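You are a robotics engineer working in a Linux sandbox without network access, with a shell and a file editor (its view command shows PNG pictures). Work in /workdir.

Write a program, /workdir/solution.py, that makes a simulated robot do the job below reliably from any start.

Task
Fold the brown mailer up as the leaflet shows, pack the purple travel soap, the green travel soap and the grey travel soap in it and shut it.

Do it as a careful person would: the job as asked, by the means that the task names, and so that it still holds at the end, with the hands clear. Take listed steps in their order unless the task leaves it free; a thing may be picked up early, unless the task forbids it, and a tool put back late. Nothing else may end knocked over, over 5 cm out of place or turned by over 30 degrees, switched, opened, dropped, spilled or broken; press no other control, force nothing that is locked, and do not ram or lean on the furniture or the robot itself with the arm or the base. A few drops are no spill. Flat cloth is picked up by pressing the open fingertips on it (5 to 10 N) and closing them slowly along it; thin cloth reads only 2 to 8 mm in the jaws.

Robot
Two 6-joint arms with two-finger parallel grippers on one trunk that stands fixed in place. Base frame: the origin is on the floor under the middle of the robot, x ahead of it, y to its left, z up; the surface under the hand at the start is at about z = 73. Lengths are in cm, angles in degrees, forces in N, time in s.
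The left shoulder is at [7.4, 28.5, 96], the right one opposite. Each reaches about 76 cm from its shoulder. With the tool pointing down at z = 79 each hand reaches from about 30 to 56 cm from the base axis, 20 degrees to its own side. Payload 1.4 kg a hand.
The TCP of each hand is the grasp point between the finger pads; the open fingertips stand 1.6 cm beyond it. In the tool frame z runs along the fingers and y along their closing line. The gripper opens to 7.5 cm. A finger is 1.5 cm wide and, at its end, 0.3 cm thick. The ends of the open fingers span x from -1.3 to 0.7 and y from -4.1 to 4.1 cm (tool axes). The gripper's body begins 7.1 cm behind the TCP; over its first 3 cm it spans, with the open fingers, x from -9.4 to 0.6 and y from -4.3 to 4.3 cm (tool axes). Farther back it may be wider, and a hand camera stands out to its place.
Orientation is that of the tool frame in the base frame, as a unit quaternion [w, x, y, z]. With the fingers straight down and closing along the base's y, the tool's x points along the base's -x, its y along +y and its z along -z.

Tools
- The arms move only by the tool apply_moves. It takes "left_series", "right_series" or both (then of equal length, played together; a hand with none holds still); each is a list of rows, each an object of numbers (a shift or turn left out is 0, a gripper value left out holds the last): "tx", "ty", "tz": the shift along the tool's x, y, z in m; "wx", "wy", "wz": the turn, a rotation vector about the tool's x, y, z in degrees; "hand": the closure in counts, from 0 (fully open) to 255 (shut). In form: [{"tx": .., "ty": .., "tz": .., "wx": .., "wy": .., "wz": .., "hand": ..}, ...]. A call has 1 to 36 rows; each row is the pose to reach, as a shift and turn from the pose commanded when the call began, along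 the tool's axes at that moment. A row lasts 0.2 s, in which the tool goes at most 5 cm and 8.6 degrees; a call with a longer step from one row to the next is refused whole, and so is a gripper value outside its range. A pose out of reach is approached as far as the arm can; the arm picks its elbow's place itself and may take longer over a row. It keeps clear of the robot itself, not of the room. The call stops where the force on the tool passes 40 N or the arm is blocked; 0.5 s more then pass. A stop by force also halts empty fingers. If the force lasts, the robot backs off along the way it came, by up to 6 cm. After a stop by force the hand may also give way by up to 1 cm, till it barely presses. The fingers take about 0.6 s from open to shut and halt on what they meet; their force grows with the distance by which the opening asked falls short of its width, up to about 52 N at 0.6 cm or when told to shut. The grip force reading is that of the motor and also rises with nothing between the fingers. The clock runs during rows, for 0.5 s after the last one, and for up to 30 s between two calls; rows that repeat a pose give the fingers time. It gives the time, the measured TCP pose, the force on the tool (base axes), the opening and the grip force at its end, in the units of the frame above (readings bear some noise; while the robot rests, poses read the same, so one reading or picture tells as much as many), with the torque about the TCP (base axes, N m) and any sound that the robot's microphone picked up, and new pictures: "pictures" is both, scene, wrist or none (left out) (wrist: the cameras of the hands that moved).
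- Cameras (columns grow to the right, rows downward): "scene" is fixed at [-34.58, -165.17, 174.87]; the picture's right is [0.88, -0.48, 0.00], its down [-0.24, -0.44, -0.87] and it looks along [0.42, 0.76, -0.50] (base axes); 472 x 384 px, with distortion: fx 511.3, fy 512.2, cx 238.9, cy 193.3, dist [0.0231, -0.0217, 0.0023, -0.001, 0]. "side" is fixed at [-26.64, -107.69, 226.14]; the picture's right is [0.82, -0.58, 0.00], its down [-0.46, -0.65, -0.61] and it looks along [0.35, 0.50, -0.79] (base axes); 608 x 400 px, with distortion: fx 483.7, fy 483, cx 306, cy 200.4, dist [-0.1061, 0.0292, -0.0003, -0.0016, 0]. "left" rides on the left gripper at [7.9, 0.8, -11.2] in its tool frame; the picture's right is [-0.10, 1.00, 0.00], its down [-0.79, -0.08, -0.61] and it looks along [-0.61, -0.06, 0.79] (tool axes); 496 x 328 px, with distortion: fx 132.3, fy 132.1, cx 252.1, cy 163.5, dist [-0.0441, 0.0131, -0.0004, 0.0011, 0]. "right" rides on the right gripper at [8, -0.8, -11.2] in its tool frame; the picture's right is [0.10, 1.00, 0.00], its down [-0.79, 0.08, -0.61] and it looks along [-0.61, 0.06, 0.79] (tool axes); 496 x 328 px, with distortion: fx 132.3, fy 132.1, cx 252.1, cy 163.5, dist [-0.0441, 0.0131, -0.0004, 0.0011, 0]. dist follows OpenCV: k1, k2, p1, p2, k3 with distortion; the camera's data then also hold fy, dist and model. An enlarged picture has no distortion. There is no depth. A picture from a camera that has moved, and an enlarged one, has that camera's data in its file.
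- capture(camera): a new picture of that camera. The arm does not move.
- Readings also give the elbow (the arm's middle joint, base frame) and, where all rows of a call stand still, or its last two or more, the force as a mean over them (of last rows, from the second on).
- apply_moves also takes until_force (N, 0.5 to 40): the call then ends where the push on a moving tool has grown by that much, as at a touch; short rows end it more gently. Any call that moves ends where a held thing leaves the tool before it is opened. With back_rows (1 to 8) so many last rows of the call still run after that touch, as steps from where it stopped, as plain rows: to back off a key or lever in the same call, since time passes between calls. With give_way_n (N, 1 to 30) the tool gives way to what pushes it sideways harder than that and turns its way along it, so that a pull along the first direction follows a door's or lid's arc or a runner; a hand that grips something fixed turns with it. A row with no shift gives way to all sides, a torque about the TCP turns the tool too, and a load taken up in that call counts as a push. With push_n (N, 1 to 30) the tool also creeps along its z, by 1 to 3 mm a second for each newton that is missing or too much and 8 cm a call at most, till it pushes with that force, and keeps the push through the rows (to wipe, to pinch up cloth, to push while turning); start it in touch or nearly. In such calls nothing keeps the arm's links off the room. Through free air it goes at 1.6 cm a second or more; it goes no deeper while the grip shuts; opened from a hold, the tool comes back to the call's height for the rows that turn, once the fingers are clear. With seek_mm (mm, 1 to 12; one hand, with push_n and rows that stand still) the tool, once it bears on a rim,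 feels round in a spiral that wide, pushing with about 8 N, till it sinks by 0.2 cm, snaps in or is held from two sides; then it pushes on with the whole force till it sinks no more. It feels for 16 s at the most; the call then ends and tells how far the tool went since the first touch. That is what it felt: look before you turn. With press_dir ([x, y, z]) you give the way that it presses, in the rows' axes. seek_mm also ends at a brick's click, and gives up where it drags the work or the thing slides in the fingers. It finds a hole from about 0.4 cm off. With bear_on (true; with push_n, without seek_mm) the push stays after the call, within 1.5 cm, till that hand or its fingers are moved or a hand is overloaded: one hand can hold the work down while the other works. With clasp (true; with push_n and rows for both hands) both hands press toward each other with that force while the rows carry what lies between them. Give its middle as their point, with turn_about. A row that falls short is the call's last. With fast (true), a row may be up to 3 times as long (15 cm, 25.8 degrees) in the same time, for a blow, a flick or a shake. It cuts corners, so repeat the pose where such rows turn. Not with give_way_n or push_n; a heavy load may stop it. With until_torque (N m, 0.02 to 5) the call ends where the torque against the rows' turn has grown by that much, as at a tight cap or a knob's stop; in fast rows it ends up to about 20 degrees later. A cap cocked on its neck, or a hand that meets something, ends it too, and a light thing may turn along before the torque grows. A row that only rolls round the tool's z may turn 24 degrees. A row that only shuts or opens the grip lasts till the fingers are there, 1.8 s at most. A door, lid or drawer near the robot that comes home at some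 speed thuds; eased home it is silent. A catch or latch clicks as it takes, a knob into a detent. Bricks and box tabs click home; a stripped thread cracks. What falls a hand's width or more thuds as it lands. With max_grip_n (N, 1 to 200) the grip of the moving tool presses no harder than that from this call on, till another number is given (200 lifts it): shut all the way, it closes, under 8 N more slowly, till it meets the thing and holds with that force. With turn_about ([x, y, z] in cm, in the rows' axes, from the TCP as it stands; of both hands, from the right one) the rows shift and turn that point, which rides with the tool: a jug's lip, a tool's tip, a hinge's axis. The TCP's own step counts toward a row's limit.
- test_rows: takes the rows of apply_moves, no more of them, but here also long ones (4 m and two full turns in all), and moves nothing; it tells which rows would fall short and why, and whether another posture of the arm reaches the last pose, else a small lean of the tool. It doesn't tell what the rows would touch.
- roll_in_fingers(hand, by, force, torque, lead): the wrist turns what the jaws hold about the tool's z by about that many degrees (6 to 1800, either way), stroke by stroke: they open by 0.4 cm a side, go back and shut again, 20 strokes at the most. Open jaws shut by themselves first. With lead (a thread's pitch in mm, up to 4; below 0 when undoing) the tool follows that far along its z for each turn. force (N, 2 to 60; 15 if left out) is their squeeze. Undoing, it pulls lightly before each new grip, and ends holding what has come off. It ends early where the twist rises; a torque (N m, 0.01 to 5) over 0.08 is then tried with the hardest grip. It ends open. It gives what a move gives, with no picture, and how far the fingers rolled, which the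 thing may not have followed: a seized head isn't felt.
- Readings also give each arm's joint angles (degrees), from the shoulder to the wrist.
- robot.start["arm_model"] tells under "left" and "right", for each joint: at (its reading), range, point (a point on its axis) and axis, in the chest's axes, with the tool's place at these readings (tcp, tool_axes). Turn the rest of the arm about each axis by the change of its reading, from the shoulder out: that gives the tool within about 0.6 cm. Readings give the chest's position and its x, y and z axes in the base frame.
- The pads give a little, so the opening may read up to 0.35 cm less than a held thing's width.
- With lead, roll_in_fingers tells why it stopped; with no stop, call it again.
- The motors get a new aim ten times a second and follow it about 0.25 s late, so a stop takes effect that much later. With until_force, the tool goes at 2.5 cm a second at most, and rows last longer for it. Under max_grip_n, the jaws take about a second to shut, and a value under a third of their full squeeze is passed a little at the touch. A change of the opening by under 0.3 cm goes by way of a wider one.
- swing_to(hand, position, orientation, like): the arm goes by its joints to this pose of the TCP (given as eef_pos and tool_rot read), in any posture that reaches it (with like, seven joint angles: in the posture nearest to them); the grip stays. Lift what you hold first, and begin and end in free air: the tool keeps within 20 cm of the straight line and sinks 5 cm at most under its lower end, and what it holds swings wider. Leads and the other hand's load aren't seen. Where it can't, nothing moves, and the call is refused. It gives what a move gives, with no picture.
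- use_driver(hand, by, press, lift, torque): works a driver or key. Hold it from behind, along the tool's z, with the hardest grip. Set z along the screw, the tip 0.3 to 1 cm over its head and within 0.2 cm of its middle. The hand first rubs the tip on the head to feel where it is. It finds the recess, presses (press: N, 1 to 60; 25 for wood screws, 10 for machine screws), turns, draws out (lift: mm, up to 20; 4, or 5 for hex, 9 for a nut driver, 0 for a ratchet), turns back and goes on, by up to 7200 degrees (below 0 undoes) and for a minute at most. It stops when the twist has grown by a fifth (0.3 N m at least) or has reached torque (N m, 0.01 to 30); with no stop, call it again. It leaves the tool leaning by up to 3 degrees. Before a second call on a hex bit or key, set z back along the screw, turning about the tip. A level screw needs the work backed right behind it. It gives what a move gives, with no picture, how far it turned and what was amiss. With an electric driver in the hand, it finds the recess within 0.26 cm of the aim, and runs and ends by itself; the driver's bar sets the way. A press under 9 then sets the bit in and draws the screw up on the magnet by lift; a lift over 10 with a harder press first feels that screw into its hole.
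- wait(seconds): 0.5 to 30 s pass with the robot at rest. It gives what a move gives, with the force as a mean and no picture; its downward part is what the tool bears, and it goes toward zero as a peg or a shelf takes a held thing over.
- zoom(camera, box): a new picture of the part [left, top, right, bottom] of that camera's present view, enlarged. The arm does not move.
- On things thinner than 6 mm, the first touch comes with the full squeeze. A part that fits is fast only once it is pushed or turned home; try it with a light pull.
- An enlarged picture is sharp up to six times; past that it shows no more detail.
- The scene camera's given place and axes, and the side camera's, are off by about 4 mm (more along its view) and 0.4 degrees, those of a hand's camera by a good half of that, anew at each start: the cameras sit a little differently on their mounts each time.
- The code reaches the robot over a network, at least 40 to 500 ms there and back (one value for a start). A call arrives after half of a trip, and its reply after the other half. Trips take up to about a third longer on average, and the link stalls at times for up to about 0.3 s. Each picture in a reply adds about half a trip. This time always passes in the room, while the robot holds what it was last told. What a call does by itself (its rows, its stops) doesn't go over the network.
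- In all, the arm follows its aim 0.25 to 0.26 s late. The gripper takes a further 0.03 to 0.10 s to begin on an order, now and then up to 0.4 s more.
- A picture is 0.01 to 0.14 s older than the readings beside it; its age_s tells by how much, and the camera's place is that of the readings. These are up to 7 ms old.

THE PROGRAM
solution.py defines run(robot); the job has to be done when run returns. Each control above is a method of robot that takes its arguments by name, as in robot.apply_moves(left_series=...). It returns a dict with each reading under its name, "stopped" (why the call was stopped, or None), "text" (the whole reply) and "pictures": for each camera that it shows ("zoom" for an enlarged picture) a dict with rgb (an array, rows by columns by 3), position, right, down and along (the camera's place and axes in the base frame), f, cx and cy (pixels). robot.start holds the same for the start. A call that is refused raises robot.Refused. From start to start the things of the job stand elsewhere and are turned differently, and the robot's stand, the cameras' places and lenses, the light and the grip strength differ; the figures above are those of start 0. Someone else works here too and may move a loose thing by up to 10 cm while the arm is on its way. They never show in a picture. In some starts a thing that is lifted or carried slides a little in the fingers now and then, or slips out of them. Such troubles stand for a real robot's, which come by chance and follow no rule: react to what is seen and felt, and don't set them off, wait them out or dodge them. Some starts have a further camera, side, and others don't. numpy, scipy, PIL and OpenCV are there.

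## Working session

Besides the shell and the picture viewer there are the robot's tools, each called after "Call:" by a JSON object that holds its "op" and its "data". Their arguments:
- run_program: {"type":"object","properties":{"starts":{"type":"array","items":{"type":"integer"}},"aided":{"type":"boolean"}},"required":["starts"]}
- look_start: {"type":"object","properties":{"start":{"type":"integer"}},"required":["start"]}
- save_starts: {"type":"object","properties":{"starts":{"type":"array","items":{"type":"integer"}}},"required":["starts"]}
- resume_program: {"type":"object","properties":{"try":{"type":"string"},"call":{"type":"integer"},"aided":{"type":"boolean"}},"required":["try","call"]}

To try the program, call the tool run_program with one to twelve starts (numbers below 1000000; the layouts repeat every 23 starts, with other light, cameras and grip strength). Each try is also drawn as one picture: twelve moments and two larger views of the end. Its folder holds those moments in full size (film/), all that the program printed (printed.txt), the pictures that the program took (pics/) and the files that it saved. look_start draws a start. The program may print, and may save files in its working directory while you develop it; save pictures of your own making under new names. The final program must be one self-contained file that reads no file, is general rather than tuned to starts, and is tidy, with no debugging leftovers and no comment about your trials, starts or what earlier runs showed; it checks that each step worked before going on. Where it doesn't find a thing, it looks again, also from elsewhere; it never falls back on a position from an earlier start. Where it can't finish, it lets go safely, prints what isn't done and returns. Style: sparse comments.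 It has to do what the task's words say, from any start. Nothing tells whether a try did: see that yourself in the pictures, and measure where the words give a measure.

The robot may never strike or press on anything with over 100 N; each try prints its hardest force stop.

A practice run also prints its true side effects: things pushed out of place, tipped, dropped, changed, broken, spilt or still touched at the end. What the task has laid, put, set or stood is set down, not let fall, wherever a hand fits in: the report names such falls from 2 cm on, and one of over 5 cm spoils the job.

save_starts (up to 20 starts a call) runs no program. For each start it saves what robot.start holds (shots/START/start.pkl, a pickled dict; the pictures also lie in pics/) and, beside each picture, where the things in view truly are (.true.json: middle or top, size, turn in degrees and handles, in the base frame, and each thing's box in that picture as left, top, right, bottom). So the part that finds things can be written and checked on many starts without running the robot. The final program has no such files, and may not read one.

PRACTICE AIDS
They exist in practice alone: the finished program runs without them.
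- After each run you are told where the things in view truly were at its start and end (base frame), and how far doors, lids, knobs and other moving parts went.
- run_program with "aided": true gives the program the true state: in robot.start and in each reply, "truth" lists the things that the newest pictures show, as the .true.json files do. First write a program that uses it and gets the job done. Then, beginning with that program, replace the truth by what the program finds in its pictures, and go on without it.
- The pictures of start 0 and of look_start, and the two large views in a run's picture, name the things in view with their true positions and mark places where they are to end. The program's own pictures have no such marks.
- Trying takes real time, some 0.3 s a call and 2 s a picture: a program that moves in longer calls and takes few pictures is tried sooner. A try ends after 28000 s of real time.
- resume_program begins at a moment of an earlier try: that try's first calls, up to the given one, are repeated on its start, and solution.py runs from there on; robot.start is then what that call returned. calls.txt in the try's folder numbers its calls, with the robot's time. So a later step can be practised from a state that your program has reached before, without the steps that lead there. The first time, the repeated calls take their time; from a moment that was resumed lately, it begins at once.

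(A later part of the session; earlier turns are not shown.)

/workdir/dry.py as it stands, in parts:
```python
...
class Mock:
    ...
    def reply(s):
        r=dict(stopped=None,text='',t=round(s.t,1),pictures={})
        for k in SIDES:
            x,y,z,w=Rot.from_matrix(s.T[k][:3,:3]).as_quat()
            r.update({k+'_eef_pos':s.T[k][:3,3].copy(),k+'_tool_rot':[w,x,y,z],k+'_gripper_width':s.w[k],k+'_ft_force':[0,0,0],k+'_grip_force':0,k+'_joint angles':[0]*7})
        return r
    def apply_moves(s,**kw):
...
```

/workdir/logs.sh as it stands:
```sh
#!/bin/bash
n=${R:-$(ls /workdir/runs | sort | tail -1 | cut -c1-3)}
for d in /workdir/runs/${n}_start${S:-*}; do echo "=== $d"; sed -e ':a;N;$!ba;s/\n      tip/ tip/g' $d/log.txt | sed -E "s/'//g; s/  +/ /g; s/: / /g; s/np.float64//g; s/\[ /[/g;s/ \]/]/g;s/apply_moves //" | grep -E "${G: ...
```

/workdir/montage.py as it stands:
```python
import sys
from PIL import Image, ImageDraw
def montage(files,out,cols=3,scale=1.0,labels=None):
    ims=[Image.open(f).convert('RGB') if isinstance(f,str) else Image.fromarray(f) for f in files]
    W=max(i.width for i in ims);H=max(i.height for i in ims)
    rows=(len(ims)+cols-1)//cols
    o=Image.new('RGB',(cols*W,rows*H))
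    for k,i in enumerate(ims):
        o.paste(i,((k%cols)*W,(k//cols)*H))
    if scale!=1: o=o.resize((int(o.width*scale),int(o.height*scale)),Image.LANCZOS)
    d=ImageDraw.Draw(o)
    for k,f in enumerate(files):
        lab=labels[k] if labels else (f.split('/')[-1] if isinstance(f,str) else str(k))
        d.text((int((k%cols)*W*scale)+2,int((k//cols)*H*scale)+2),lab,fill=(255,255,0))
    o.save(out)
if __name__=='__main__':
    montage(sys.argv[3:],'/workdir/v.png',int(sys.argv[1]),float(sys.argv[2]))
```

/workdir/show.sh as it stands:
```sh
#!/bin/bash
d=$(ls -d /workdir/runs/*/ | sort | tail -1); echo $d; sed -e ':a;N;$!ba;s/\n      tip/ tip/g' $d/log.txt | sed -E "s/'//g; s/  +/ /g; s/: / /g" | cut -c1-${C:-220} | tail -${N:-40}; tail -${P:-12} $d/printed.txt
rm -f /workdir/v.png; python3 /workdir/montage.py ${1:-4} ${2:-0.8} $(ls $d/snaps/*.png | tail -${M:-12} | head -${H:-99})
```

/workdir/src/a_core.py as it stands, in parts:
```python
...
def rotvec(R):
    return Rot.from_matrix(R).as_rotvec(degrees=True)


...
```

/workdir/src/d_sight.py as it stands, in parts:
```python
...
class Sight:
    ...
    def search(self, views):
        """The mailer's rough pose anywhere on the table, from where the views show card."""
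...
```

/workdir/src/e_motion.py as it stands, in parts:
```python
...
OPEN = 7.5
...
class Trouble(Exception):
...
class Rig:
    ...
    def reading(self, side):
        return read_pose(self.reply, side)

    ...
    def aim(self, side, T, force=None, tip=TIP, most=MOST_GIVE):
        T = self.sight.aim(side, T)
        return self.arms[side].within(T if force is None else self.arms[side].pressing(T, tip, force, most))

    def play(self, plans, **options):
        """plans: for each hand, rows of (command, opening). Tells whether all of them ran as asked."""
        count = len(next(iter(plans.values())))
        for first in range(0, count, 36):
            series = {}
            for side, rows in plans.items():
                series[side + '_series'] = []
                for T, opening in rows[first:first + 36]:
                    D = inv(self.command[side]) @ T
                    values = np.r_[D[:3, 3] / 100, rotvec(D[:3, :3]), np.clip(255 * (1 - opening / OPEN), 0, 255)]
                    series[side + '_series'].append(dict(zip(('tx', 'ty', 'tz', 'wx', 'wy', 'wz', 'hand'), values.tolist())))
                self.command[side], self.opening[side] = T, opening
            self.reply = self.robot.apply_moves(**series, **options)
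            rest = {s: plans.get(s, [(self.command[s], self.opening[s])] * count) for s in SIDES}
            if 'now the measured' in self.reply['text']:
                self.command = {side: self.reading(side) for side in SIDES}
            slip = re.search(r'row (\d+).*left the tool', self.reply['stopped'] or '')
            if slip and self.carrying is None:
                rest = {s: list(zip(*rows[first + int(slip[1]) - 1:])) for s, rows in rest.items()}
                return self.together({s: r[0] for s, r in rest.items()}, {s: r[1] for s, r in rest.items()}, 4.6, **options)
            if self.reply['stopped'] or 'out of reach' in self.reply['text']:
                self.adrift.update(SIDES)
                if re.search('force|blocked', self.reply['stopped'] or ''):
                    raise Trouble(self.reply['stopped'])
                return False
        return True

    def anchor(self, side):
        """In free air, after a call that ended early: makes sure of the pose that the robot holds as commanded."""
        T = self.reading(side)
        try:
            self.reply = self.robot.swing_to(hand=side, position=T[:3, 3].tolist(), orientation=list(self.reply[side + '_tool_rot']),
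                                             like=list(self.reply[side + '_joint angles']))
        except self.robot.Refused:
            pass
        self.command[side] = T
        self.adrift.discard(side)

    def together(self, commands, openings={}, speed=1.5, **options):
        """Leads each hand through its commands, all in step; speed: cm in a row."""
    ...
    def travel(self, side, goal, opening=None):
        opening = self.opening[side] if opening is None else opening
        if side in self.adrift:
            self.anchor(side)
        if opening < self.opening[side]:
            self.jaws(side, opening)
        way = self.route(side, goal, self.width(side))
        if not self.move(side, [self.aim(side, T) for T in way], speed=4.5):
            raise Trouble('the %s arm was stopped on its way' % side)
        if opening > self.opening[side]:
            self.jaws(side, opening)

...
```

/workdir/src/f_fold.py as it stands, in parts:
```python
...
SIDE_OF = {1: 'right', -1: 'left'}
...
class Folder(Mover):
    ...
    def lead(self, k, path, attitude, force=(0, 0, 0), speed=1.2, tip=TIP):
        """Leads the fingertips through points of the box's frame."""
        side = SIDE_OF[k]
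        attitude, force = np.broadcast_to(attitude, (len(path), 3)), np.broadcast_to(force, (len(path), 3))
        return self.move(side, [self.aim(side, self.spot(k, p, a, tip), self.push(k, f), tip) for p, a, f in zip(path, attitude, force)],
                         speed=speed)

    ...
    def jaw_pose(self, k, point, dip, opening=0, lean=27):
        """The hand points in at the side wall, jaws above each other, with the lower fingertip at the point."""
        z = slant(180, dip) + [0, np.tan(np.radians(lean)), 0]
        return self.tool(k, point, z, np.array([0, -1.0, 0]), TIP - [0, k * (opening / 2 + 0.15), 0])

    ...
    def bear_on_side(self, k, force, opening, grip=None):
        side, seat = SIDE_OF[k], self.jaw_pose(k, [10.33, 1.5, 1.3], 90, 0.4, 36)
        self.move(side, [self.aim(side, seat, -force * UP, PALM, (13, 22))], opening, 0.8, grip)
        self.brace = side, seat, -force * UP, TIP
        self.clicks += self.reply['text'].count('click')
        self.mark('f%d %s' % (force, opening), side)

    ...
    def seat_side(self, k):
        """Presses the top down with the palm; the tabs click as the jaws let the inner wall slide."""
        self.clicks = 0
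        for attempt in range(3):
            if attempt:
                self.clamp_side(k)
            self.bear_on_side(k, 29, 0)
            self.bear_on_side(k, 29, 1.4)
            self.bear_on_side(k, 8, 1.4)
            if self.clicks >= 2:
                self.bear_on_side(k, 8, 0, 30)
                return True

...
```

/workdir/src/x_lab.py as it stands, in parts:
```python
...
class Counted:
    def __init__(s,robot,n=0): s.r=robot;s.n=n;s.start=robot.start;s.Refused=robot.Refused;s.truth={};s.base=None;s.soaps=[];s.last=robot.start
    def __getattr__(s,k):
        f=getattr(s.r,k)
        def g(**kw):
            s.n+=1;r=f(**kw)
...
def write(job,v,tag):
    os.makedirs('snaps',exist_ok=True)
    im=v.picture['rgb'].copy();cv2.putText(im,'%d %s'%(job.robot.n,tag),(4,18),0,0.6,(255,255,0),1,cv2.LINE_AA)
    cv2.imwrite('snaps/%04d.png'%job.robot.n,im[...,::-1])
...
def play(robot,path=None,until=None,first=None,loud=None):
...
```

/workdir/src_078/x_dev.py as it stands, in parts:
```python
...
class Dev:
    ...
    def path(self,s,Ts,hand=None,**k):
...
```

Call:
{"op": "resume_program", "data": {"try": "089_start9", "call": 204, "aided": true}}

```text
start 9: the program ran to its end; ended at 535 s after 125 calls; force stops 1, the hardest at 40 N; side effects: parcel right back ear is still touched; parcel left side is still touched; parcel left inner is still touched; picture: runs/090_start9/film.png
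truly, at the start (base frame, cm): brown mailer middle [40.8, -7.6, 73.1], turned -79.0 degrees; travel soap middle [39.0, 35.2, 73.9], turned 40.0 degrees; brown mailer inside top [41.2, -7.5, 73.3], turned -79.0 degrees; travel soap middle [69.3, 23.9, 73.9], turned 89.0 degrees; travel soap middle [38.2, -40.2, 73.9], turned -176.0 degrees; brown mailer right front ear middle [34.5, -21.5, 73.1], turned to -0.0 degrees (shut 90.0, open 0.0); brown mailer front wall middle [32.0, -9.3, 73.1], turned to -0.0 degrees (shut 90.0, open 0.0); brown mailer right outer wall middle [43.6, -21.3, 73.1], turned to -0.0 degrees (shut 90.0, open 0.0); brown mailer right wall top middle [44.4, -25.2, 73.1], turned to 0.0 degrees (shut 90.0, open 0.0); brown mailer left inner wall middle [36.6, 13.9, 73.1], turned to 0.0 degrees (shut 90.0, open 0.0); brown mailer left wall top middle [37.3, 10.1, 73.1], turned to 0.0 degrees (shut 90.0, open 0.0); brown mailer left outer wall middle [38.1, 6.2, 73.1], turned to -0.0 degrees (shut 90.0, open 0.0); brown mailer left front ear middle [29.7, 2.9, 73.1], turned to -0.0 degrees (shut 90.0, open 0.0); brown mailer right inner wall middle [45.1, -29.1, 73.1], turned to 0.0 degrees (shut 90.0, open 0.0); brown mailer right back ear middle [52.0, -18.0, 73.1], turned to 0.0 degrees (shut 90.0, open 0.0); brown mailer back wall middle [49.7, -5.8, 73.1], turned to -0.0 degrees (shut 90.0, open 0.0)
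truly, at the end (base frame, cm): brown mailer middle [40.8, -2.1, 73.2], turned -90.0 degrees; travel soap middle [39.7, 46.0, 73.9], turned 41.0 degrees; brown mailer inside top [41.2, -2.1, 73.3], turned -90.0 degrees; travel soap middle [65.1, 32.6, 73.9], turned 88.0 degrees; travel soap middle [38.6, -48.2, 73.9], turned -175.0 degrees; brown mailer left back ear middle [44.0, 8.0, 76.8], turned to 89.5 degrees (shut 90.0, open 0.0); brown mailer right back ear middle [44.1, -12.0, 76.8], turned to 92.2 degrees (shut 90.0, open 0.0); brown mailer left outer wall middle [40.8, 8.3, 76.8], turned to 89.9 degrees (shut 90.0, open 0.0); brown mailer left inner wall middle [40.8, 7.6, 77.1], turned to 109.5 degrees (shut 90.0, open 0.0); brown mailer right outer wall middle [40.9, -15.4, 75.3], turned to 36.0 degrees (shut 90.0, open 0.0); brown mailer left wall top middle [40.8, 7.9, 80.6], turned to 70.7 degrees (shut 90.0, open 0.0); brown mailer right front ear middle [37.4, -12.3, 77.0], turned to 85.3 degrees (shut 90.0, open 0.0); brown mailer left front ear middle [37.3, 7.9, 77.0], turned to 89.5 degrees (shut 90.0, open 0.0); brown mailer right wall top middle [41.0, -18.6, 77.6], turned to 0.2 degrees (shut 90.0, open 0.0); brown mailer right lid wing middle [48.1, -13.9, 85.4], turned to 0.2 degrees (shut 90.0, open 0.0); brown mailer left lid wing middle [48.0, 9.9, 85.4], turned to -1.4 degrees (shut 90.0, open 0.0)
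truly, parts that move: brown mailer right front ear turns from 90 (shut) to 0 (open) degrees: -0 at the start, -23 to 150.3 on the way, 85.3 at the end; brown mailer front wall turns from 90 (shut) to 0 (open) degrees: -0 at the start, -0 to 145 on the way, 81.3 at the end; brown mailer right outer wall turns from 90 (shut) to 0 (open) degrees: -0 at the start, -0 to 85.1 on the way, 36 at the end; brown mailer right wall top turns from 90 (shut) to 0 (open) degrees: 0 at the start, -0.1 to 6.4 on the way, 0.2 at the end; brown mailer left inner wall turns from 90 (shut) to 0 (open) degrees: 0 at the start, -0.1 to 109.5 on the way, 109.5 at the end; brown mailer left wall top turns from 90 (shut) to 0 (open) degrees: 0 at the start, 0 to 75.9 on the way, 70.7 at the end; brown mailer left outer wall turns from 90 (shut) to 0 (open) degrees: -0 at the start, -0 to 90.3 on the way, 89.9 at the end; brown mailer left front ear turns from 90 (shut) to 0 (open) degrees: -0 at the start, -23 to 151.8 on the way, 89.5 at the end
```

```bash
cd /workdir; M=16 N=60 ./show.sh 4 0.8
```

```text
/workdir/runs/090_start9/
== next ears_left 204 t 352.2
 look 210 [40.2 0.4] -90 true ([39.9, 0.7], -90.0) 0.84 front 92/91 back 78/78 ear_fL -4/-10
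 look 219 [40.5 -0. ] -89 true ([40.3, 0.0], -89.0) 0.89 front 90/90 back 78/78 ear_fL 83/86
 look 228 [40.7 -0.1] -90 true ([40.4, -0.1], -90.0) 0.86 front 90/90 back 66/65 ear_bL 75/79
 look 234 [40.9 0. ] -90 true ([40.4, -0.1], -90.0) 0.90 front 87/87 back 67/65
# 238 ears_left ([40.4, -0.1], -90.0, 0) {}
== next ears_right 238 t 404.7
 look 244 [40.5 0.3] -90 true ([40.2, -0.1], -91.0) 0.87 front 90/90 back 67/65
 look 254 [40.7 0.7] -91 true ([40.4, 0.6], -91.0) 0.81 front 90/90 back 67/66 ear_fR 78/86
 look 263 [40.7 1. ] -90 true ([40.4, 0.8], -90.0) 0.86 front 91/90 back 66/64 ear_fR 78/86 ear_bR 86/81
# 267 ears_right ([40.4, 0.8], -90.0, 0) {}
== next outer_right 267 t 451.4
 look 274 [40. 1.8] -88 true ([39.8, 1.6], -88.0) 0.67 front 84/83 back 65/65 outerR 40/38 ear_fR 78/86
 look 280 [39.7 2.1] -88 true ([39.4, 1.7], -88.0) 0.73 front 81/? back 66/? ear_fR 78/86
# 284 outer_right ([39.4, 1.7], -88.0, 0) {}
== next outer_left 284 t 476.6
 look 290 [40.7 -0.6] -89 true ([40.4, -0.7], -90.0) 0.83 front 90/90 back 67/66 ear_fR 78/86
 look 301 [41. -1.5] -90 true ([40.8, -1.6], -90.0) 0.82 front 82/82 back 67/66 ear_fR 78/86 outerL 39/39
 look 306 [40.8 -1.4] -91 true ([40.5, -1.7], -91.0) 0.82 front 82/81 back 67/66 ear_fR 78/86
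# 310 outer_left ([40.5, -1.7], -91.0, 0) {}
== next lock_left 310 t 514.0
# 315 pinched ([40.8, -1.5], -92.0, 0) {ear_bR 88, outerR 36, ear_fR 85, back 66, outerL 38, lid -12} tip [9.96 3.57 3.76] F [-0. 0.2 -0.6] w 0.18
# 317 back ([41.3, -1.4], -92.0, 0) {ear_bR 88, outerR 36, ear_fR 85, back 88, outerL 31, front 81} tip [9.78 2.8 3.18] F [-0.2 1. -2.3] w 0.18
 look 317 [41.5 -1.2] -92 true ([41.3, -1.4], -92.0) 0.79 front 82/81 back 89/88 ear_fR 78/85
# 323 (90, 5.5, 65, 2, 6) ([40.2, -3.2], -84.0, 0) {ear_bR 99, topL 70, innerL 12, outerR 36, outerL 90, ear_bL 90, ear_fR 85, ear_fL 90} tip [-7.32 -0.26 7.41] F [ 1.9 1. -2.9] w 5.99
# 325 (90, 2, 90, 0, 3.9) ([40.6, -2.5], -87.0, 0) {ear_bL 90, ear_bR 95, innerL 83, outerL 90, topL 76, outerR 36, ear_fR 85, ear_fL 90, back 88, wingL -3} tip [-8.23 1.99 3.29] F [ 0.4 0.5 -3.5] w 2.96
# 327 (90, 1.3, 90, 0, 1.6) ([40.7, -2.4], -88.0, 0) {ear_bL 90, ear_bR 94, outerL 90, innerL 105, outerR 36, topL 70, ear_fR 85, ear_fL 89} tip [-9.04 2.15 2.47] F [ 0.4 2.2 -4.7] w 1.44
 ! 328 apply_moves stopped in row 1 (right hand) the force on the tool passed its limit at 40 N (the readings are from after the stop); the commanded pose is now the measured one
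TROUBLE lock_left 328 stopped in row 1 (right hand) the force on the tool passed its limit at 40 N (the readings are from after the stop); the commanded pose is now the measured one [lock_left, roll_side, clamp_side, bea
# 329 trouble ([40.8, -2.1], -90.0, 0) {ear_bL 90, ear_bR 92, outerL 90, innerL 110, outerR 36, topL 71, ear_fR 85, ear_fL 90}
```

View /workdir/v.png

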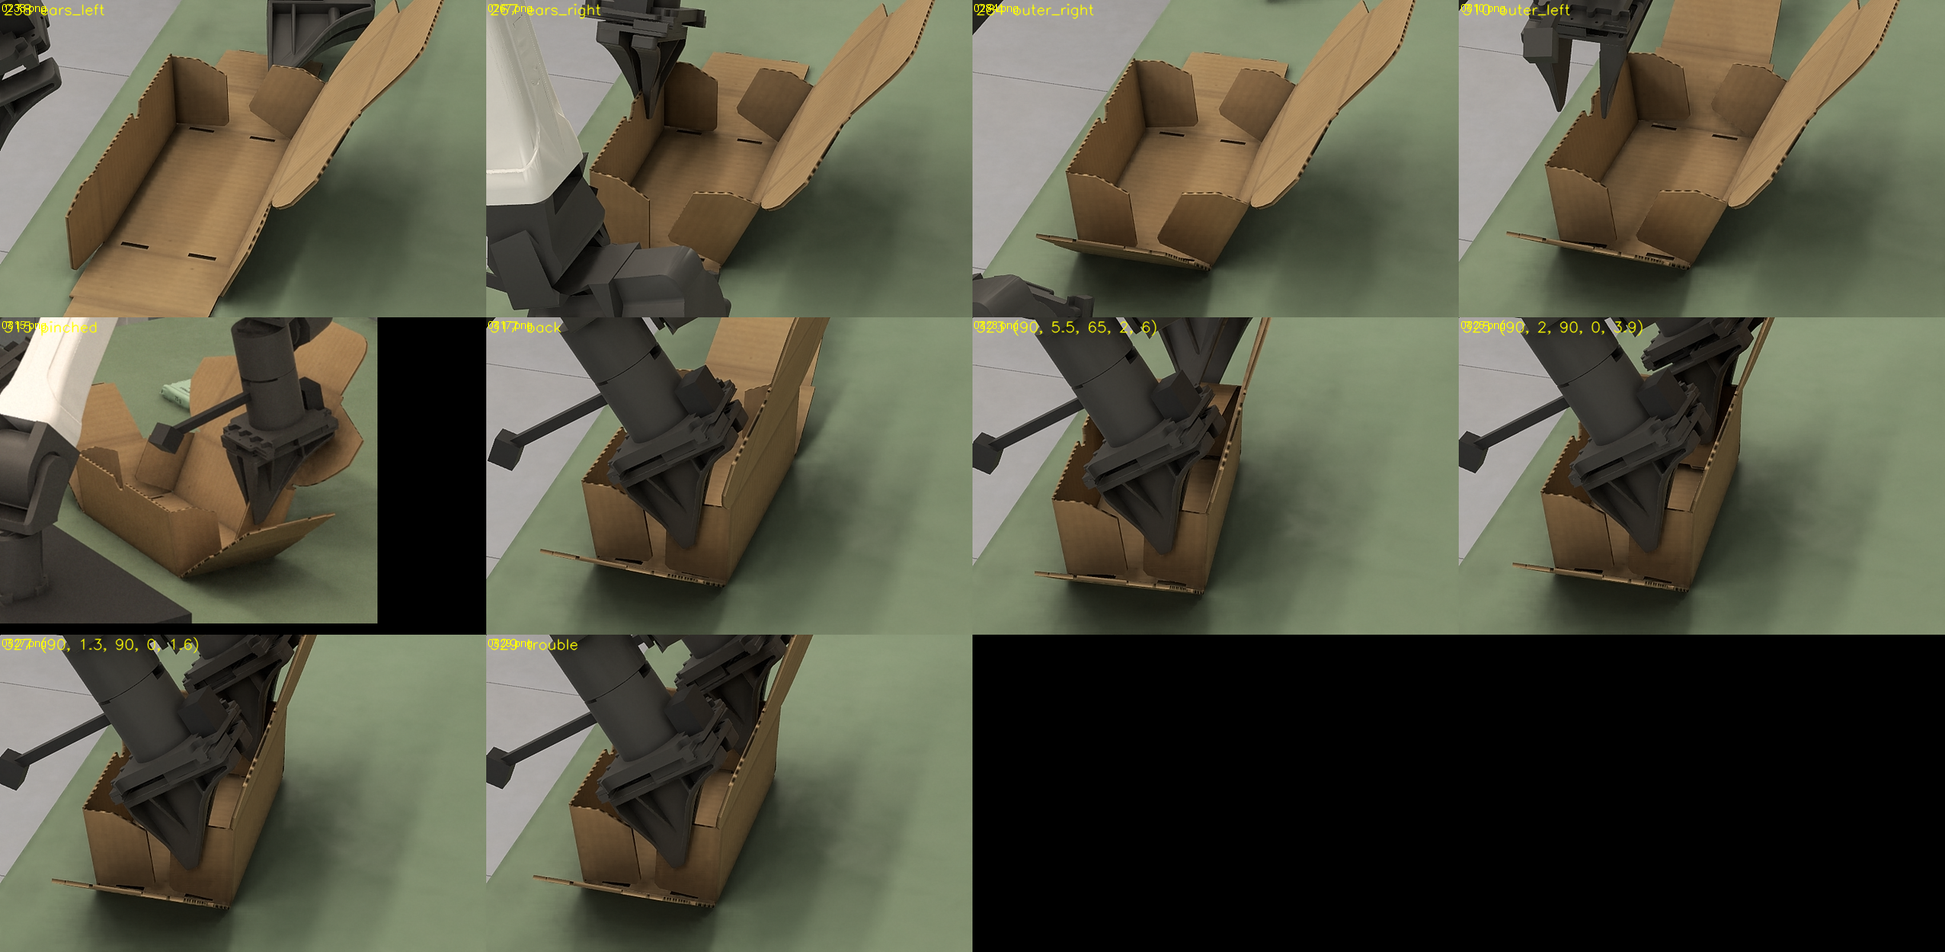

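```bash
cd /workdir; python3 - <<'E'
p='src/x_lab.py';s=open(p).read()
s=s.replace("            s.last=r\n","""            s.last=r
            if k!='zoom' and k!='capture':
                with open('forces.txt','a') as o: print(s.n,k,r['t'],*[(h[0],r[h+'_ft_force'],r[h+'_gripper_width'],r[h+'_grip_force'],np.round(r[h+'_joint angles']).astype(int).tolist()) for h in SIDES],file=o)
""")
open(p,'w').write(s)
E
cat > solution.py <<'E'
import sys
sys.path.insert(0,'/workdir/src')
from x_lab import *
def run(robot):
    LOUD.update(keep=True)
    play(robot,'090_start9/lock_left',loud=[])
E
ls runs/090_start9; sed -n 326,329p runs/090_start9/calls.txt
```

```text
calls.txt
ears_left.pkl
ears_right.pkl
film
film.png
lock_left.pkl
log.txt
looks
outer_left.pkl
outer_right.pkl
pics
printed.txt
snaps
solution.py
326 534.1 s apply_moves
327 534.2 s zoom
328 535.0 s apply_moves
329 535.1 s zoom
```

Call:
{"op": "resume_program", "data": {"try": "090_start9", "call": 310, "aided": true}}

```text
start 9: the program ran to its end; ended at 615 s after 64 calls; force stops 0; side effects: parcel right side is still touched; parcel left side is still touched; parcel left inner is still touched; parcel right roll is still touched; parcel left roll is still touched; picture: runs/091_start9/film.png
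truly, at the start (base frame, cm): brown mailer middle [40.8, -7.6, 73.1], turned -79.0 degrees; travel soap middle [39.0, 35.2, 73.9], turned 40.0 degrees; brown mailer inside top [41.2, -7.5, 73.3], turned -79.0 degrees; travel soap middle [69.3, 23.9, 73.9], turned 89.0 degrees; travel soap middle [38.2, -40.2, 73.9], turned -176.0 degrees; brown mailer right front ear middle [34.5, -21.5, 73.1], turned to -0.0 degrees (shut 90.0, open 0.0); brown mailer front wall middle [32.0, -9.3, 73.1], turned to -0.0 degrees (shut 90.0, open 0.0); brown mailer right outer wall middle [43.6, -21.3, 73.1], turned to -0.0 degrees (shut 90.0, open 0.0); brown mailer right wall top middle [44.4, -25.2, 73.1], turned to 0.0 degrees (shut 90.0, open 0.0); brown mailer left inner wall middle [36.6, 13.9, 73.1], turned to 0.0 degrees (shut 90.0, open 0.0); brown mailer left wall top middle [37.3, 10.1, 73.1], turned to 0.0 degrees (shut 90.0, open 0.0); brown mailer left outer wall middle [38.1, 6.2, 73.1], turned to -0.0 degrees (shut 90.0, open 0.0); brown mailer left front ear middle [29.7, 2.9, 73.1], turned to -0.0 degrees (shut 90.0, open 0.0); brown mailer right inner wall middle [45.1, -29.1, 73.1], turned to 0.0 degrees (shut 90.0, open 0.0); brown mailer right back ear middle [52.0, -18.0, 73.1], turned to 0.0 degrees (shut 90.0, open 0.0); brown mailer back wall middle [49.7, -5.8, 73.1], turned to -0.0 degrees (shut 90.0, open 0.0)
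truly, at the end (base frame, cm): brown mailer middle [41.8, -1.5, 73.1], turned -91.0 degrees; travel soap middle [39.7, 46.0, 73.9], turned 41.0 degrees; brown mailer inside top [42.2, -1.5, 73.3], turned -91.0 degrees; travel soap middle [65.1, 32.6, 73.9], turned 88.0 degrees; travel soap middle [38.6, -48.2, 73.9], turned -175.0 degrees; brown mailer right inner wall middle [41.6, -11.1, 76.8], turned to 87.5 degrees (shut 90.0, open 0.0); brown mailer right outer wall middle [41.6, -11.9, 76.8], turned to 89.6 degrees (shut 90.0, open 0.0); brown mailer left outer wall middle [41.9, 8.8, 76.8], turned to 90.0 degrees (shut 90.0, open 0.0); brown mailer left inner wall middle [41.9, 8.2, 76.8], turned to 89.9 degrees (shut 90.0, open 0.0); brown mailer left back ear middle [45.1, 8.5, 76.8], turned to 89.5 degrees (shut 90.0, open 0.0); brown mailer right back ear middle [44.8, -11.6, 76.8], turned to 89.5 degrees (shut 90.0, open 0.0); brown mailer right front ear middle [38.5, -11.5, 76.8], turned to 89.5 degrees (shut 90.0, open 0.0); brown mailer left front ear middle [38.7, 8.5, 76.8], turned to 89.5 degrees (shut 90.0, open 0.0); brown mailer right wall top middle [41.6, -11.5, 80.4], turned to 91.9 degrees (shut 90.0, open 0.0); brown mailer left wall top middle [41.9, 8.5, 80.4], turned to 90.5 degrees (shut 90.0, open 0.0); brown mailer back wall middle [47.4, -1.6, 76.8], turned to 86.8 degrees (shut 90.0, open 0.0)
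truly, parts that move: brown mailer right front ear turns from 90 (shut) to 0 (open) degrees: -0 at the start, -10.2 to 150.3 on the way, 89.5 at the end; brown mailer front wall turns from 90 (shut) to 0 (open) degrees: -0 at the start, -0 to 91.2 on the way, 89.6 at the end; brown mailer right outer wall turns from 90 (shut) to 0 (open) degrees: -0 at the start, -0 to 90.3 on the way, 89.6 at the end; brown mailer right wall top turns from 90 (shut) to 0 (open) degrees: 0 at the start, -0.1 to 99.4 on the way, 91.9 at the end; brown mailer left inner wall turns from 90 (shut) to 0 (open) degrees: 0 at the start, -0.1 to 112.4 on the way, 89.9 at the end; brown mailer left wall top turns from 90 (shut) to 0 (open) degrees: 0 at the start, 0 to 91.1 on the way, 90.5 at the end; brown mailer left outer wall turns from 90 (shut) to 0 (open) degrees: -0 at the start, -0 to 90.3 on the way, 90 at the end; brown mailer left front ear turns from 90 (shut) to 0 (open) degrees: -0 at the start, -10.2 to 151.8 on the way, 89.5 at the end
```

```bash
cd /workdir; ./logs.sh; cat runs/091_start9/forces.txt | tr -d "'" | cut -c1-200 | tail -30
```

```text
=== /workdir/runs/091_start9
== next lock_left 310 t 514.0
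 look 315 [41.4 -1.3] -91 true ([41.2, -1.5], -91.0) 0.78 front 77/81 back 89/88 ear_fR 78/85
 ! 322 stopped in row 2 (left hand) the held thing left the tool; the commanded pose is now the measured one
 look 329 [41.7 -1.7] -91 true ([41.4, -1.8], -92.0) 0.85 front 82/? back 90/? ear_fR 78/85 topL 80/70 innerL 100/110
 ! 338 heard click, click
 look 343 [41.6 -1.7] -92 true ([41.4, -1.8], -92.0) 0.85 front 90/90 back 89/88 ear_fR 78/85 topL 80/91 innerL 100/90
# 347 lock_left ([41.4, -1.8], -92.0, 0) {}
== next lock_right 347 t 563.5
 ! 355 heard click, click
TROUBLE lock_right 373 the right wall did not lock [lock_right]
# 374 trouble ([41.8, -1.5], -91.0, 0) {innerR 88, outerR 90, outerL 90, innerL 90, ear_bL 90, ear_bR 90, ear_fR 90, ear_fL 90, topR 92, topL 90, back 87}
340 apply_moves 560.1 (l, [-2.7, 0.0, 10.5], 1.44, 0.2, [37, 35, 0, 120, -6, 110, 31]) (r, [-0.6, -0.4, 0.2], 0.22, 58.4, [36, 31, 0, 109, 31, 78, -54])
341 apply_moves 561.2 (l, [-2.3, 1.0, 11.3], 0.89, 35.1, [36, 35, 0, 120, -6, 110, 31]) (r, [0.0, -0.4, -0.6], 0.22, 58.1, [36, 31, 0, 109, 31, 78, -54])
342 apply_moves 562.2 (l, [-1.5, 0.2, 11.6], 0.89, 35.1, [36, 35, 0, 120, -6, 110, 31]) (r, [-1.8, -0.3, -0.6], 3.55, 0.1, [36, 31, 0, 108, 32, 78, -54])
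343 apply_moves 563.5 (l, [-1.4, 0.4, 10.2], 0.89, 35.1, [36, 35, 0, 120, -6, 110, 31]) (r, [0.8, 0.5, -0.4], 3.55, 0.0, [36, 26, 0, 105, 41, 78, -54])
348 apply_moves 565.1 (l, [-1.6, 1.1, 10.6], 0.89, 35.5, [36, 35, 0, 120, -6, 110, 31]) (r, [0.1, -0.2, -0.7], 0.0, 40.1, [36, 26, 0, 105, 41, 78, -54])
349 apply_moves 572.1 (l, [-1.1, 0.5, 11.2], 0.89, 35.3, [36, 35, 0, 120, -6, 110, 31]) (r, [-0.4, 0.5, 0.7], 0.0, 39.7, [-20, 48, 0, 128, -18, 25, 12])
350 apply_moves 577.5 (l, [-0.7, 1.1, 10.2], 0.89, 35.2, [37, 35, 0, 120, -6, 110, 31]) (r, [-2.7, -4.2, 2.0], 5.99, 0.8, [23, 22, 0, 127, -2, 82, 32])
351 apply_moves 580.6 (l, [-1.4, 0.6, 10.7], 0.89, 34.9, [36, 35, 0, 120, -6, 110, 31]) (r, [0.3, -0.6, 3.1], 3.92, 0.7, [34, 32, 0, 117, 5, 110, 29])
352 apply_moves 581.6 (l, [0.0, 0.8, 11.0], 0.89, 35.2, [36, 35, 0, 120, -6, 110, 31]) (r, [-4.3, -1.8, 10.7], 1.7, 25.6, [33, 32, 0, 121, -3, 111, 27])
353 apply_moves 582.5 (l, [0.9, -0.4, 6.7], 0.89, 35.3, [36, 35, 0, 120, -6, 110, 31]) (r, [-3.2, 0.0, 12.2], 0.85, 57.8, [32, 31, 0, 122, -4, 111, 26])
354 apply_moves 583.5 (l, [-1.6, 0.5, 11.2], 0.89, 35.1, [36, 35, 0, 120, -6, 110, 31]) (r, [0.2, -0.2, 1.0], 1.44, 0.0, [32, 33, 0, 122, -5, 111, 26])
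355 apply_moves 584.9 (l, [-0.3, -0.2, 9.5], 0.89, 34.5, [36, 35, 0, 120, -6, 110, 31]) (r, [-0.5, 0.5, 9.9], 1.44, 0.0, [32, 33, 0, 122, -5, 110, 26])
356 apply_moves 586.0 (l, [0.8, 0.8, 9.4], 0.89, 34.4, [36, 35, 0, 120, -6, 110, 31]) (r, [-0.2, 0.2, 7.7], 0.93, 7.6, [32, 33, 0, 122, -5, 110, 26])
357 apply_moves 588.6 (l, [1.9, -0.1, 8.0], 0.89, 34.8, [36, 35, 0, 120, -6, 110, 31]) (r, [-1.3, -1.0, 27.3], 0.93, 7.5, [32, 34, 0, 123, -5, 110, 26])
358 apply_moves 589.5 (l, [1.2, -0.9, 9.7], 0.89, 35.2, [36, 35, 0, 120, -6, 110, 31]) (r, [-1.8, 1.3, 27.7], 1.41, 0.1, [32, 34, 0, 123, -5, 110, 26])
359 apply_moves 592.1 (l, [-1.0, 0.6, 11.6], 0.89, 35.3, [36, 35, 0, 120, -6, 110, 31]) (r, [-2.3, 0.2, 9.0], 1.44, 0.0, [32, 33, 0, 123, -6, 110, 27])
360 apply_moves 593.4 (l, [-2.4, -0.5, 10.6], 0.89, 34.9, [36, 35, 0, 120, -6, 110, 31]) (r, [0.7, 0.7, 0.0], 0.85, 57.9, [32, 33, 0, 122, -5, 110, 26])
361 apply_moves 594.4 (l, [-0.7, 0.9, 11.9], 0.89, 34.8, [36, 35, 0, 120, -6, 110, 31]) (r, [0.1, -0.1, 0.7], 1.44, 0.1, [32, 33, 0, 122, -6, 110, 26])
362 apply_moves 596.0 (l, [0.4, 1.4, 10.3], 0.89, 35.4, [36, 35, 0, 120, -6, 110, 31]) (r, [-1.3, -1.4, 7.0], 1.44, 0.1, [32, 34, 0, 123, -5, 110, 26])
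363 apply_moves 596.9 (l, [0.3, 0.9, 10.2], 0.89, 35.3, [36, 35, 0, 120, -6, 110, 31]) (r, [-0.2, 0.4, 7.2], 0.93, 9.5, [32, 33, 0, 123, -6, 110, 26])
364 apply_moves 599.5 (l, [2.3, 0.8, 7.1], 0.89, 35.2, [36, 35, 0, 120, -6, 110, 31]) (r, [-2.3, -0.8, 28.1], 0.93, 9.6, [32, 34, 0, 123, -5, 110, 26])
365 apply_moves 600.6 (l, [0.5, 1.2, 9.9], 0.89, 35.4, [36, 35, 0, 120, -6, 110, 31]) (r, [-2.2, 0.8, 25.7], 1.41, 0.0, [32, 34, 0, 123, -5, 110, 26])
366 apply_moves 603.3 (l, [-0.3, 0.5, 9.8], 0.89, 35.4, [36, 35, 0, 120, -6, 110, 31]) (r, [-0.9, 1.1, 10.5], 1.41, 0.1, [32, 34, 0, 123, -6, 110, 27])
367 apply_moves 604.6 (l, [-1.4, 0.8, 11.9], 0.89, 35.1, [36, 35, 0, 120, -6, 110, 31]) (r, [-0.1, 0.9, 0.8], 0.85, 45.0, [32, 33, 0, 123, -6, 110, 26])
368 apply_moves 605.9 (l, [-0.6, 1.3, 12.0], 0.89, 34.7, [36, 35, 0, 120, -6, 110, 31]) (r, [0.3, -0.2, 0.5], 1.37, 0.1, [32, 33, 0, 122, -5, 110, 27])
369 apply_moves 607.3 (l, [1.9, -0.3, 10.0], 0.89, 35.0, [36, 35, 0, 120, -6, 110, 31]) (r, [-0.1, -0.2, 7.5], 1.37, 0.0, [32, 34, 0, 122, -5, 110, 26])
370 apply_moves 609.0 (l, [-0.2, -0.1, 9.7], 0.89, 35.2, [36, 35, 0, 120, -6, 110, 31]) (r, [0.1, 0.3, 7.3], 0.93, 10.6, [32, 34, 0, 122, -5, 110, 26])
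371 apply_moves 611.6 (l, [0.9, 0.9, 7.9], 0.89, 34.7, [36, 35, 0, 120, -6, 110, 31]) (r, [-0.9, -0.9, 27.4], 0.93, 10.7, [32, 34, 0, 123, -5, 110, 26])
372 apply_moves 612.5 (l, [-0.2, 0.1, 9.4], 0.89, 35.1, [36, 35, 0, 120, -6, 110, 31]) (r, [-0.5, 1.6, 25.9], 1.41, 0.0, [32, 34, 0, 123, -5, 110, 26])
373 apply_moves 615.1 (l, [-1.2, 0.5, 12.5], 0.89, 34.6, [36, 35, 0, 120, -6, 110, 31]) (r, [-0.8, -0.6, 9.1], 1.41, 0.2, [32, 34, 0, 122, -6, 110, 27])
```

```bash
cd /workdir; cat runs/091_start9/forces.txt | tr -d "',"| sed 's/apply_moves//' | cut -c1-200 | head -22; python3 - <<'E'
import json,glob
for f in sorted(glob.glob('/workdir/runs/090_start9/pics/*'))[-4:]: print(f)
E
```

```text
311  518.1 (l [0.2 -0.2 -0.2] 0.0 42.9 [-16 43 0 136 -29 26 22]) (r [0.9 0.3 1.3] 3.55 0.0 [24 42 0 77 51 97 22])
312  518.9 (l [-0.5 -1.7 -0.7] 0.0 42.6 [-16 43 0 136 -29 26 22]) (r [0.3 0.2 0.5] 4.55 0.0 [24 42 0 77 51 97 22])
313  521.2 (l [-0.1 0.2 -0.3] 0.0 42.8 [-16 43 0 136 -29 26 22]) (r [-1.6 -1.0 0.2] 2.04 0.1 [26 43 0 90 38 97 24])
314  522.1 (l [-0.1 -1.3 -1.5] 0.0 43.2 [-16 43 0 136 -29 26 22]) (r [-1.0 -0.2 0.4] 0.18 58.1 [26 43 0 90 38 97 24])
315  523.3 (l [0.1 -1.0 -0.4] 0.0 42.7 [-16 43 0 136 -29 26 22]) (r [-0.9 1.0 4.8] 0.18 58.0 [31 32 0 118 3 109 26])
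319  524.8 (l [-1.6 -1.4 2.2] 0.0 42.8 [-15 48 0 132 -32 26 24]) (r [0.6 1.9 2.2] 0.18 58.0 [31 32 0 118 3 109 26])
320  530.2 (l [-1.1 2.9 0.8] 5.99 0.1 [28 23 0 127 -7 81 38]) (r [0.6 -2.7 0.2] 0.18 58.2 [31 32 0 119 1 110 26])
321  532.5 (l [0.7 -0.6 2.6] 3.92 0.8 [38 34 0 114 2 109 34]) (r [0.3 -1.4 1.8] 0.18 59.1 [31 32 0 119 1 110 26])
322  533.9 (l [1.7 -1.8 -0.6] 1.85 2.4 [37 33 0 120 -6 111 32]) (r [0.0 -0.3 0.8] 0.18 58.4 [31 32 0 119 1 110 26])
323  534.7 (l [0.2 0.7 2.1] 1.59 1.2 [37 34 0 120 -7 111 32]) (r [1.6 0.1 2.2] 0.18 58.3 [31 32 0 119 1 110 26])
324  535.9 (l [-2.5 -0.2 6.0] 0.85 42.2 [37 34 0 120 -7 111 31]) (r [0.7 -1.2 0.4] 0.18 58.2 [31 32 0 119 1 110 26])
325  538.2 (l [-0.4 -0.7 0.0] 1.7 0.2 [37 34 0 120 -7 110 31]) (r [0.9 0.7 0.2] 0.18 58.0 [31 32 0 119 1 110 26])
326  539.8 (l [-0.7 -0.3 9.1] 1.41 0.8 [37 34 0 121 -8 110 31]) (r [1.8 -0.1 0.6] 0.18 58.2 [31 32 0 119 1 110 26])
327  541.5 (l [0.1 0.9 10.3] 1.0 11.0 [36 34 0 121 -8 110 31]) (r [1.0 0.6 0.7] 0.18 58.1 [31 32 0 119 1 110 26])
328  542.4 (l [-0.7 0.4 10.6] 1.0 10.9 [36 34 0 121 -8 110 31]) (r [0.4 -0.8 0.3] 3.0 0.1 [31 32 0 119 1 110 26])
329  544.2 (l [0.3 -0.2 8.6] 0.93 6.6 [36 34 0 121 -8 110 31]) (r [-0.8 -1.3 -1.3] 3.0 0.0 [31 21 0 114 18 109 26])
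333  548.5 (l [0.3 -0.3 8.3] 0.93 6.8 [36 34 0 121 -8 110 31]) (r [-0.2 -1.0 -0.2] 3.0 0.1 [36 25 0 107 39 78 -53])
334  549.4 (l [0.5 -0.9 8.9] 0.93 6.8 [36 34 0 121 -8 110 31]) (r [-0.2 -0.7 1.1] 4.51 0.0 [36 25 0 107 39 78 -53])
335  550.8 (l [0.5 -0.4 8.3] 0.93 6.9 [36 34 0 121 -8 110 31]) (r [-1.7 0.2 0.1] 4.51 0.0 [36 30 0 110 31 78 -53])
336  552.0 (l [-0.4 -0.6 8.4] 0.93 7.3 [36 34 0 121 -8 110 31]) (r [-1.0 -0.6 0.4] 0.22 58.3 [36 31 0 109 31 78 -54])
337 wait 553.6 (l [0.0 -0.5 9.4] 0.93 6.3 [36 34 0 121 -8 110 31]) (r [-0.7 0.1 -0.6] 0.22 57.7 [36 31 0 109 31 78 -54])
338  556.4 (l [-4.6 0.5 26.0] 0.93 8.1 [37 35 0 120 -7 110 31]) (r [-1.0 0.4 0.1] 0.22 58.0 [36 31 0 109 31 78 -54])
/workdir/runs/090_start9/pics/374_zoom.json
/workdir/runs/090_start9/pics/374_zoom.png
/workdir/runs/090_start9/pics/376_zoom.json
/workdir/runs/090_start9/pics/376_zoom.png
```

```bash
cd /workdir; python3 - <<'E'
p='src/e_motion.py';s=open(p).read()
old=s[s.index("    def play(self, plans"):s.index("    def anchor(self")]
new='''    def play(self, plans, again=1, **options):
        """plans: for each hand, rows of (command, opening). Tells whether all of them ran as asked.
        again: how often to go on, slowly, after a stop by force."""
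        count = len(next(iter(plans.values())))
        for first in range(0, count, 36):
            series = {}
            for side, rows in plans.items():
                series[side + '_series'] = []
                for T, opening in rows[first:first + 36]:
                    D = inv(self.command[side]) @ T
                    values = np.r_[D[:3, 3] / 100, rotvec(D[:3, :3]), np.clip(255 * (1 - opening / OPEN), 0, 255)]
                    series[side + '_series'].append(dict(zip(('tx', 'ty', 'tz', 'wx', 'wy', 'wz', 'hand'), values.tolist())))
                self.command[side], self.opening[side] = T, opening
            self.reply = self.robot.apply_moves(**series, **options)
            self.clicks += self.reply['text'].count('click')
            stopped = self.reply['stopped'] or ''
            rest = {s: plans.get(s, [(self.command[s], self.opening[s])] * count) for s in SIDES}
            if 'now the measured' in self.reply['text']:
                self.command = {side: self.reading(side) for side in SIDES}
            row, hit = re.search(r'row (\\d+)', stopped), bool(re.search('force|blocked', stopped))
            if row and (again if hit else 'left the tool' in stopped and self.carrying is None):
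                rest = {s: list(zip(*rows[first + int(row[1]) - 1:])) for s, rows in rest.items()}
                return self.together({s: r[0] for s, r in rest.items()}, {s: r[1] for s, r in rest.items()}, 1.0 if hit else 4.6,
                                     again=again - hit, **options)
            if stopped or 'out of reach' in self.reply['text']:
                self.adrift.update(SIDES)
                if hit:
                    raise Trouble(stopped)
                return False
        return True

'''
s=s.replace(old,new)
s=s.replace("[self.aim(side, T) for T in way], speed=4.5):","[self.aim(side, T) for T in way], speed=4.5, again=0):")
open(p,'w').write(s)
p='src/f_fold.py';s=open(p).read()
s=s.replace("        self.clicks += self.reply['text'].count('click')\n","")
s=s.replace("""        self.clicks = 0
        for attempt in range(3):
            if attempt:""","""        for attempt in range(3):
            if attempt:""")
s=s.replace("""        side = SIDE_OF[k]
        self.travel(side, self.jaw_pose(k, [23, -1, 2], 24), 0)""","""        side, self.clicks = SIDE_OF[k], 0
        self.travel(side, self.jaw_pose(k, [23, -1, 2], 24), 0)""")
open(p,'w').write(s)
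E
cat > solution.py <<'E'
import sys
sys.path.insert(0,'/workdir/src')
from x_lab import *
def run(robot):
    LOUD.update(keep=True)
    play(robot,'091_start9/lock_right',loud=['pack_soaps','fold_wings','fold_tuck','shut'])
E
```

```text
(no output)
```

Call:
{"op": "resume_program", "data": {"try": "091_start9", "call": 347, "aided": true}}

```text
start 9: the program ran to its end; ended at 832 s after 166 calls; force stops 0; side effects: none; picture: runs/092_start9/film.png
truly, at the start (base frame, cm): brown mailer middle [40.8, -7.6, 73.1], turned -79.0 degrees; travel soap middle [39.0, 35.2, 73.9], turned 40.0 degrees; brown mailer inside top [41.2, -7.5, 73.3], turned -79.0 degrees; travel soap middle [69.3, 23.9, 73.9], turned 89.0 degrees; travel soap middle [38.2, -40.2, 73.9], turned -176.0 degrees; brown mailer right front ear middle [34.5, -21.5, 73.1], turned to -0.0 degrees (shut 90.0, open 0.0); brown mailer front wall middle [32.0, -9.3, 73.1], turned to -0.0 degrees (shut 90.0, open 0.0); brown mailer right outer wall middle [43.6, -21.3, 73.1], turned to -0.0 degrees (shut 90.0, open 0.0); brown mailer right wall top middle [44.4, -25.2, 73.1], turned to 0.0 degrees (shut 90.0, open 0.0); brown mailer left inner wall middle [36.6, 13.9, 73.1], turned to 0.0 degrees (shut 90.0, open 0.0); brown mailer left wall top middle [37.3, 10.1, 73.1], turned to 0.0 degrees (shut 90.0, open 0.0); brown mailer left outer wall middle [38.1, 6.2, 73.1], turned to -0.0 degrees (shut 90.0, open 0.0); brown mailer left front ear middle [29.7, 2.9, 73.1], turned to -0.0 degrees (shut 90.0, open 0.0); brown mailer right inner wall middle [45.1, -29.1, 73.1], turned to 0.0 degrees (shut 90.0, open 0.0); brown mailer right back ear middle [52.0, -18.0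, 73.1], turned to 0.0 degrees (shut 90.0, open 0.0); brown mailer back wall middle [49.7, -5.8, 73.1], turned to -0.0 degrees (shut 90.0, open 0.0)
truly, at the end (base frame, cm): brown mailer middle [43.3, -0.6, 73.1], turned -90.0 degrees; travel soap middle [43.0, -0.6, 74.2], turned -90.0 degrees; brown mailer inside top [43.7, -0.6, 73.3], turned -90.0 degrees; travel soap middle [42.7, -0.3, 76.0], turned -89.0 degrees; travel soap middle [42.7, -0.1, 77.8], turned -90.0 degrees; brown mailer right wall top middle [43.2, -10.6, 80.4], turned to 94.8 degrees (shut 90.0, open 0.0); brown mailer left wall top middle [43.3, 9.4, 80.5], turned to 89.5 degrees (shut 90.0, open 0.0); brown mailer right front ear middle [40.2, -10.6, 76.7], turned to 89.5 degrees (shut 90.0, open 0.0); brown mailer left front ear middle [40.3, 9.4, 76.7], turned to 89.5 degrees (shut 90.0, open 0.0); brown mailer right outer wall middle [43.2, -11.0, 76.8], turned to 89.7 degrees (shut 90.0, open 0.0); brown mailer left outer wall middle [43.3, 9.7, 76.8], turned to 89.6 degrees (shut 90.0, open 0.0); brown mailer right lid wing middle [43.4, -9.9, 77.5], turned to 88.3 degrees (shut 90.0, open 0.0); brown mailer right inner wall middle [43.2, -10.3, 76.8], turned to 85.5 degrees (shut 90.0, open 0.0); brown mailer left inner wall middle [43.3, 9.0, 76.9], turned to 90.0 degrees (shut 90.0, open 0.0); brown mailer left lid wing middle [43.5, 8.6, 77.5], turned to 89.2 degrees (shut 90.0, open 0.0); brown mailer right back ear middle [46.2, -10.6, 76.6], turned to 89.5 degrees (shut 90.0, open 0.0)
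truly, parts that move: brown mailer right front ear turns from 90 (shut) to 0 (open) degrees: -0 at the start, -0 to 90 on the way, 89.5 at the end; brown mailer front wall turns from 90 (shut) to 0 (open) degrees: -0 at the start, -0 to 89.8 on the way, 89.2 at the end; brown mailer right outer wall turns from 90 (shut) to 0 (open) degrees: -0 at the start, -0 to 90.3 on the way, 89.7 at the end; brown mailer right wall top turns from 90 (shut) to 0 (open) degrees: 0 at the start, 0 to 99.5 on the way, 94.8 at the end; brown mailer left inner wall turns from 90 (shut) to 0 (open) degrees: 0 at the start, 0 to 112.4 on the way, 90 at the end; brown mailer left wall top turns from 90 (shut) to 0 (open) degrees: 0 at the start, 0 to 91.1 on the way, 89.5 at the end; brown mailer left outer wall turns from 90 (shut) to 0 (open) degrees: -0 at the start, -0 to 90.3 on the way, 89.6 at the end; brown mailer left front ear turns from 90 (shut) to 0 (open) degrees: -0 at the start, -0 to 90 on the way, 89.5 at the end
```

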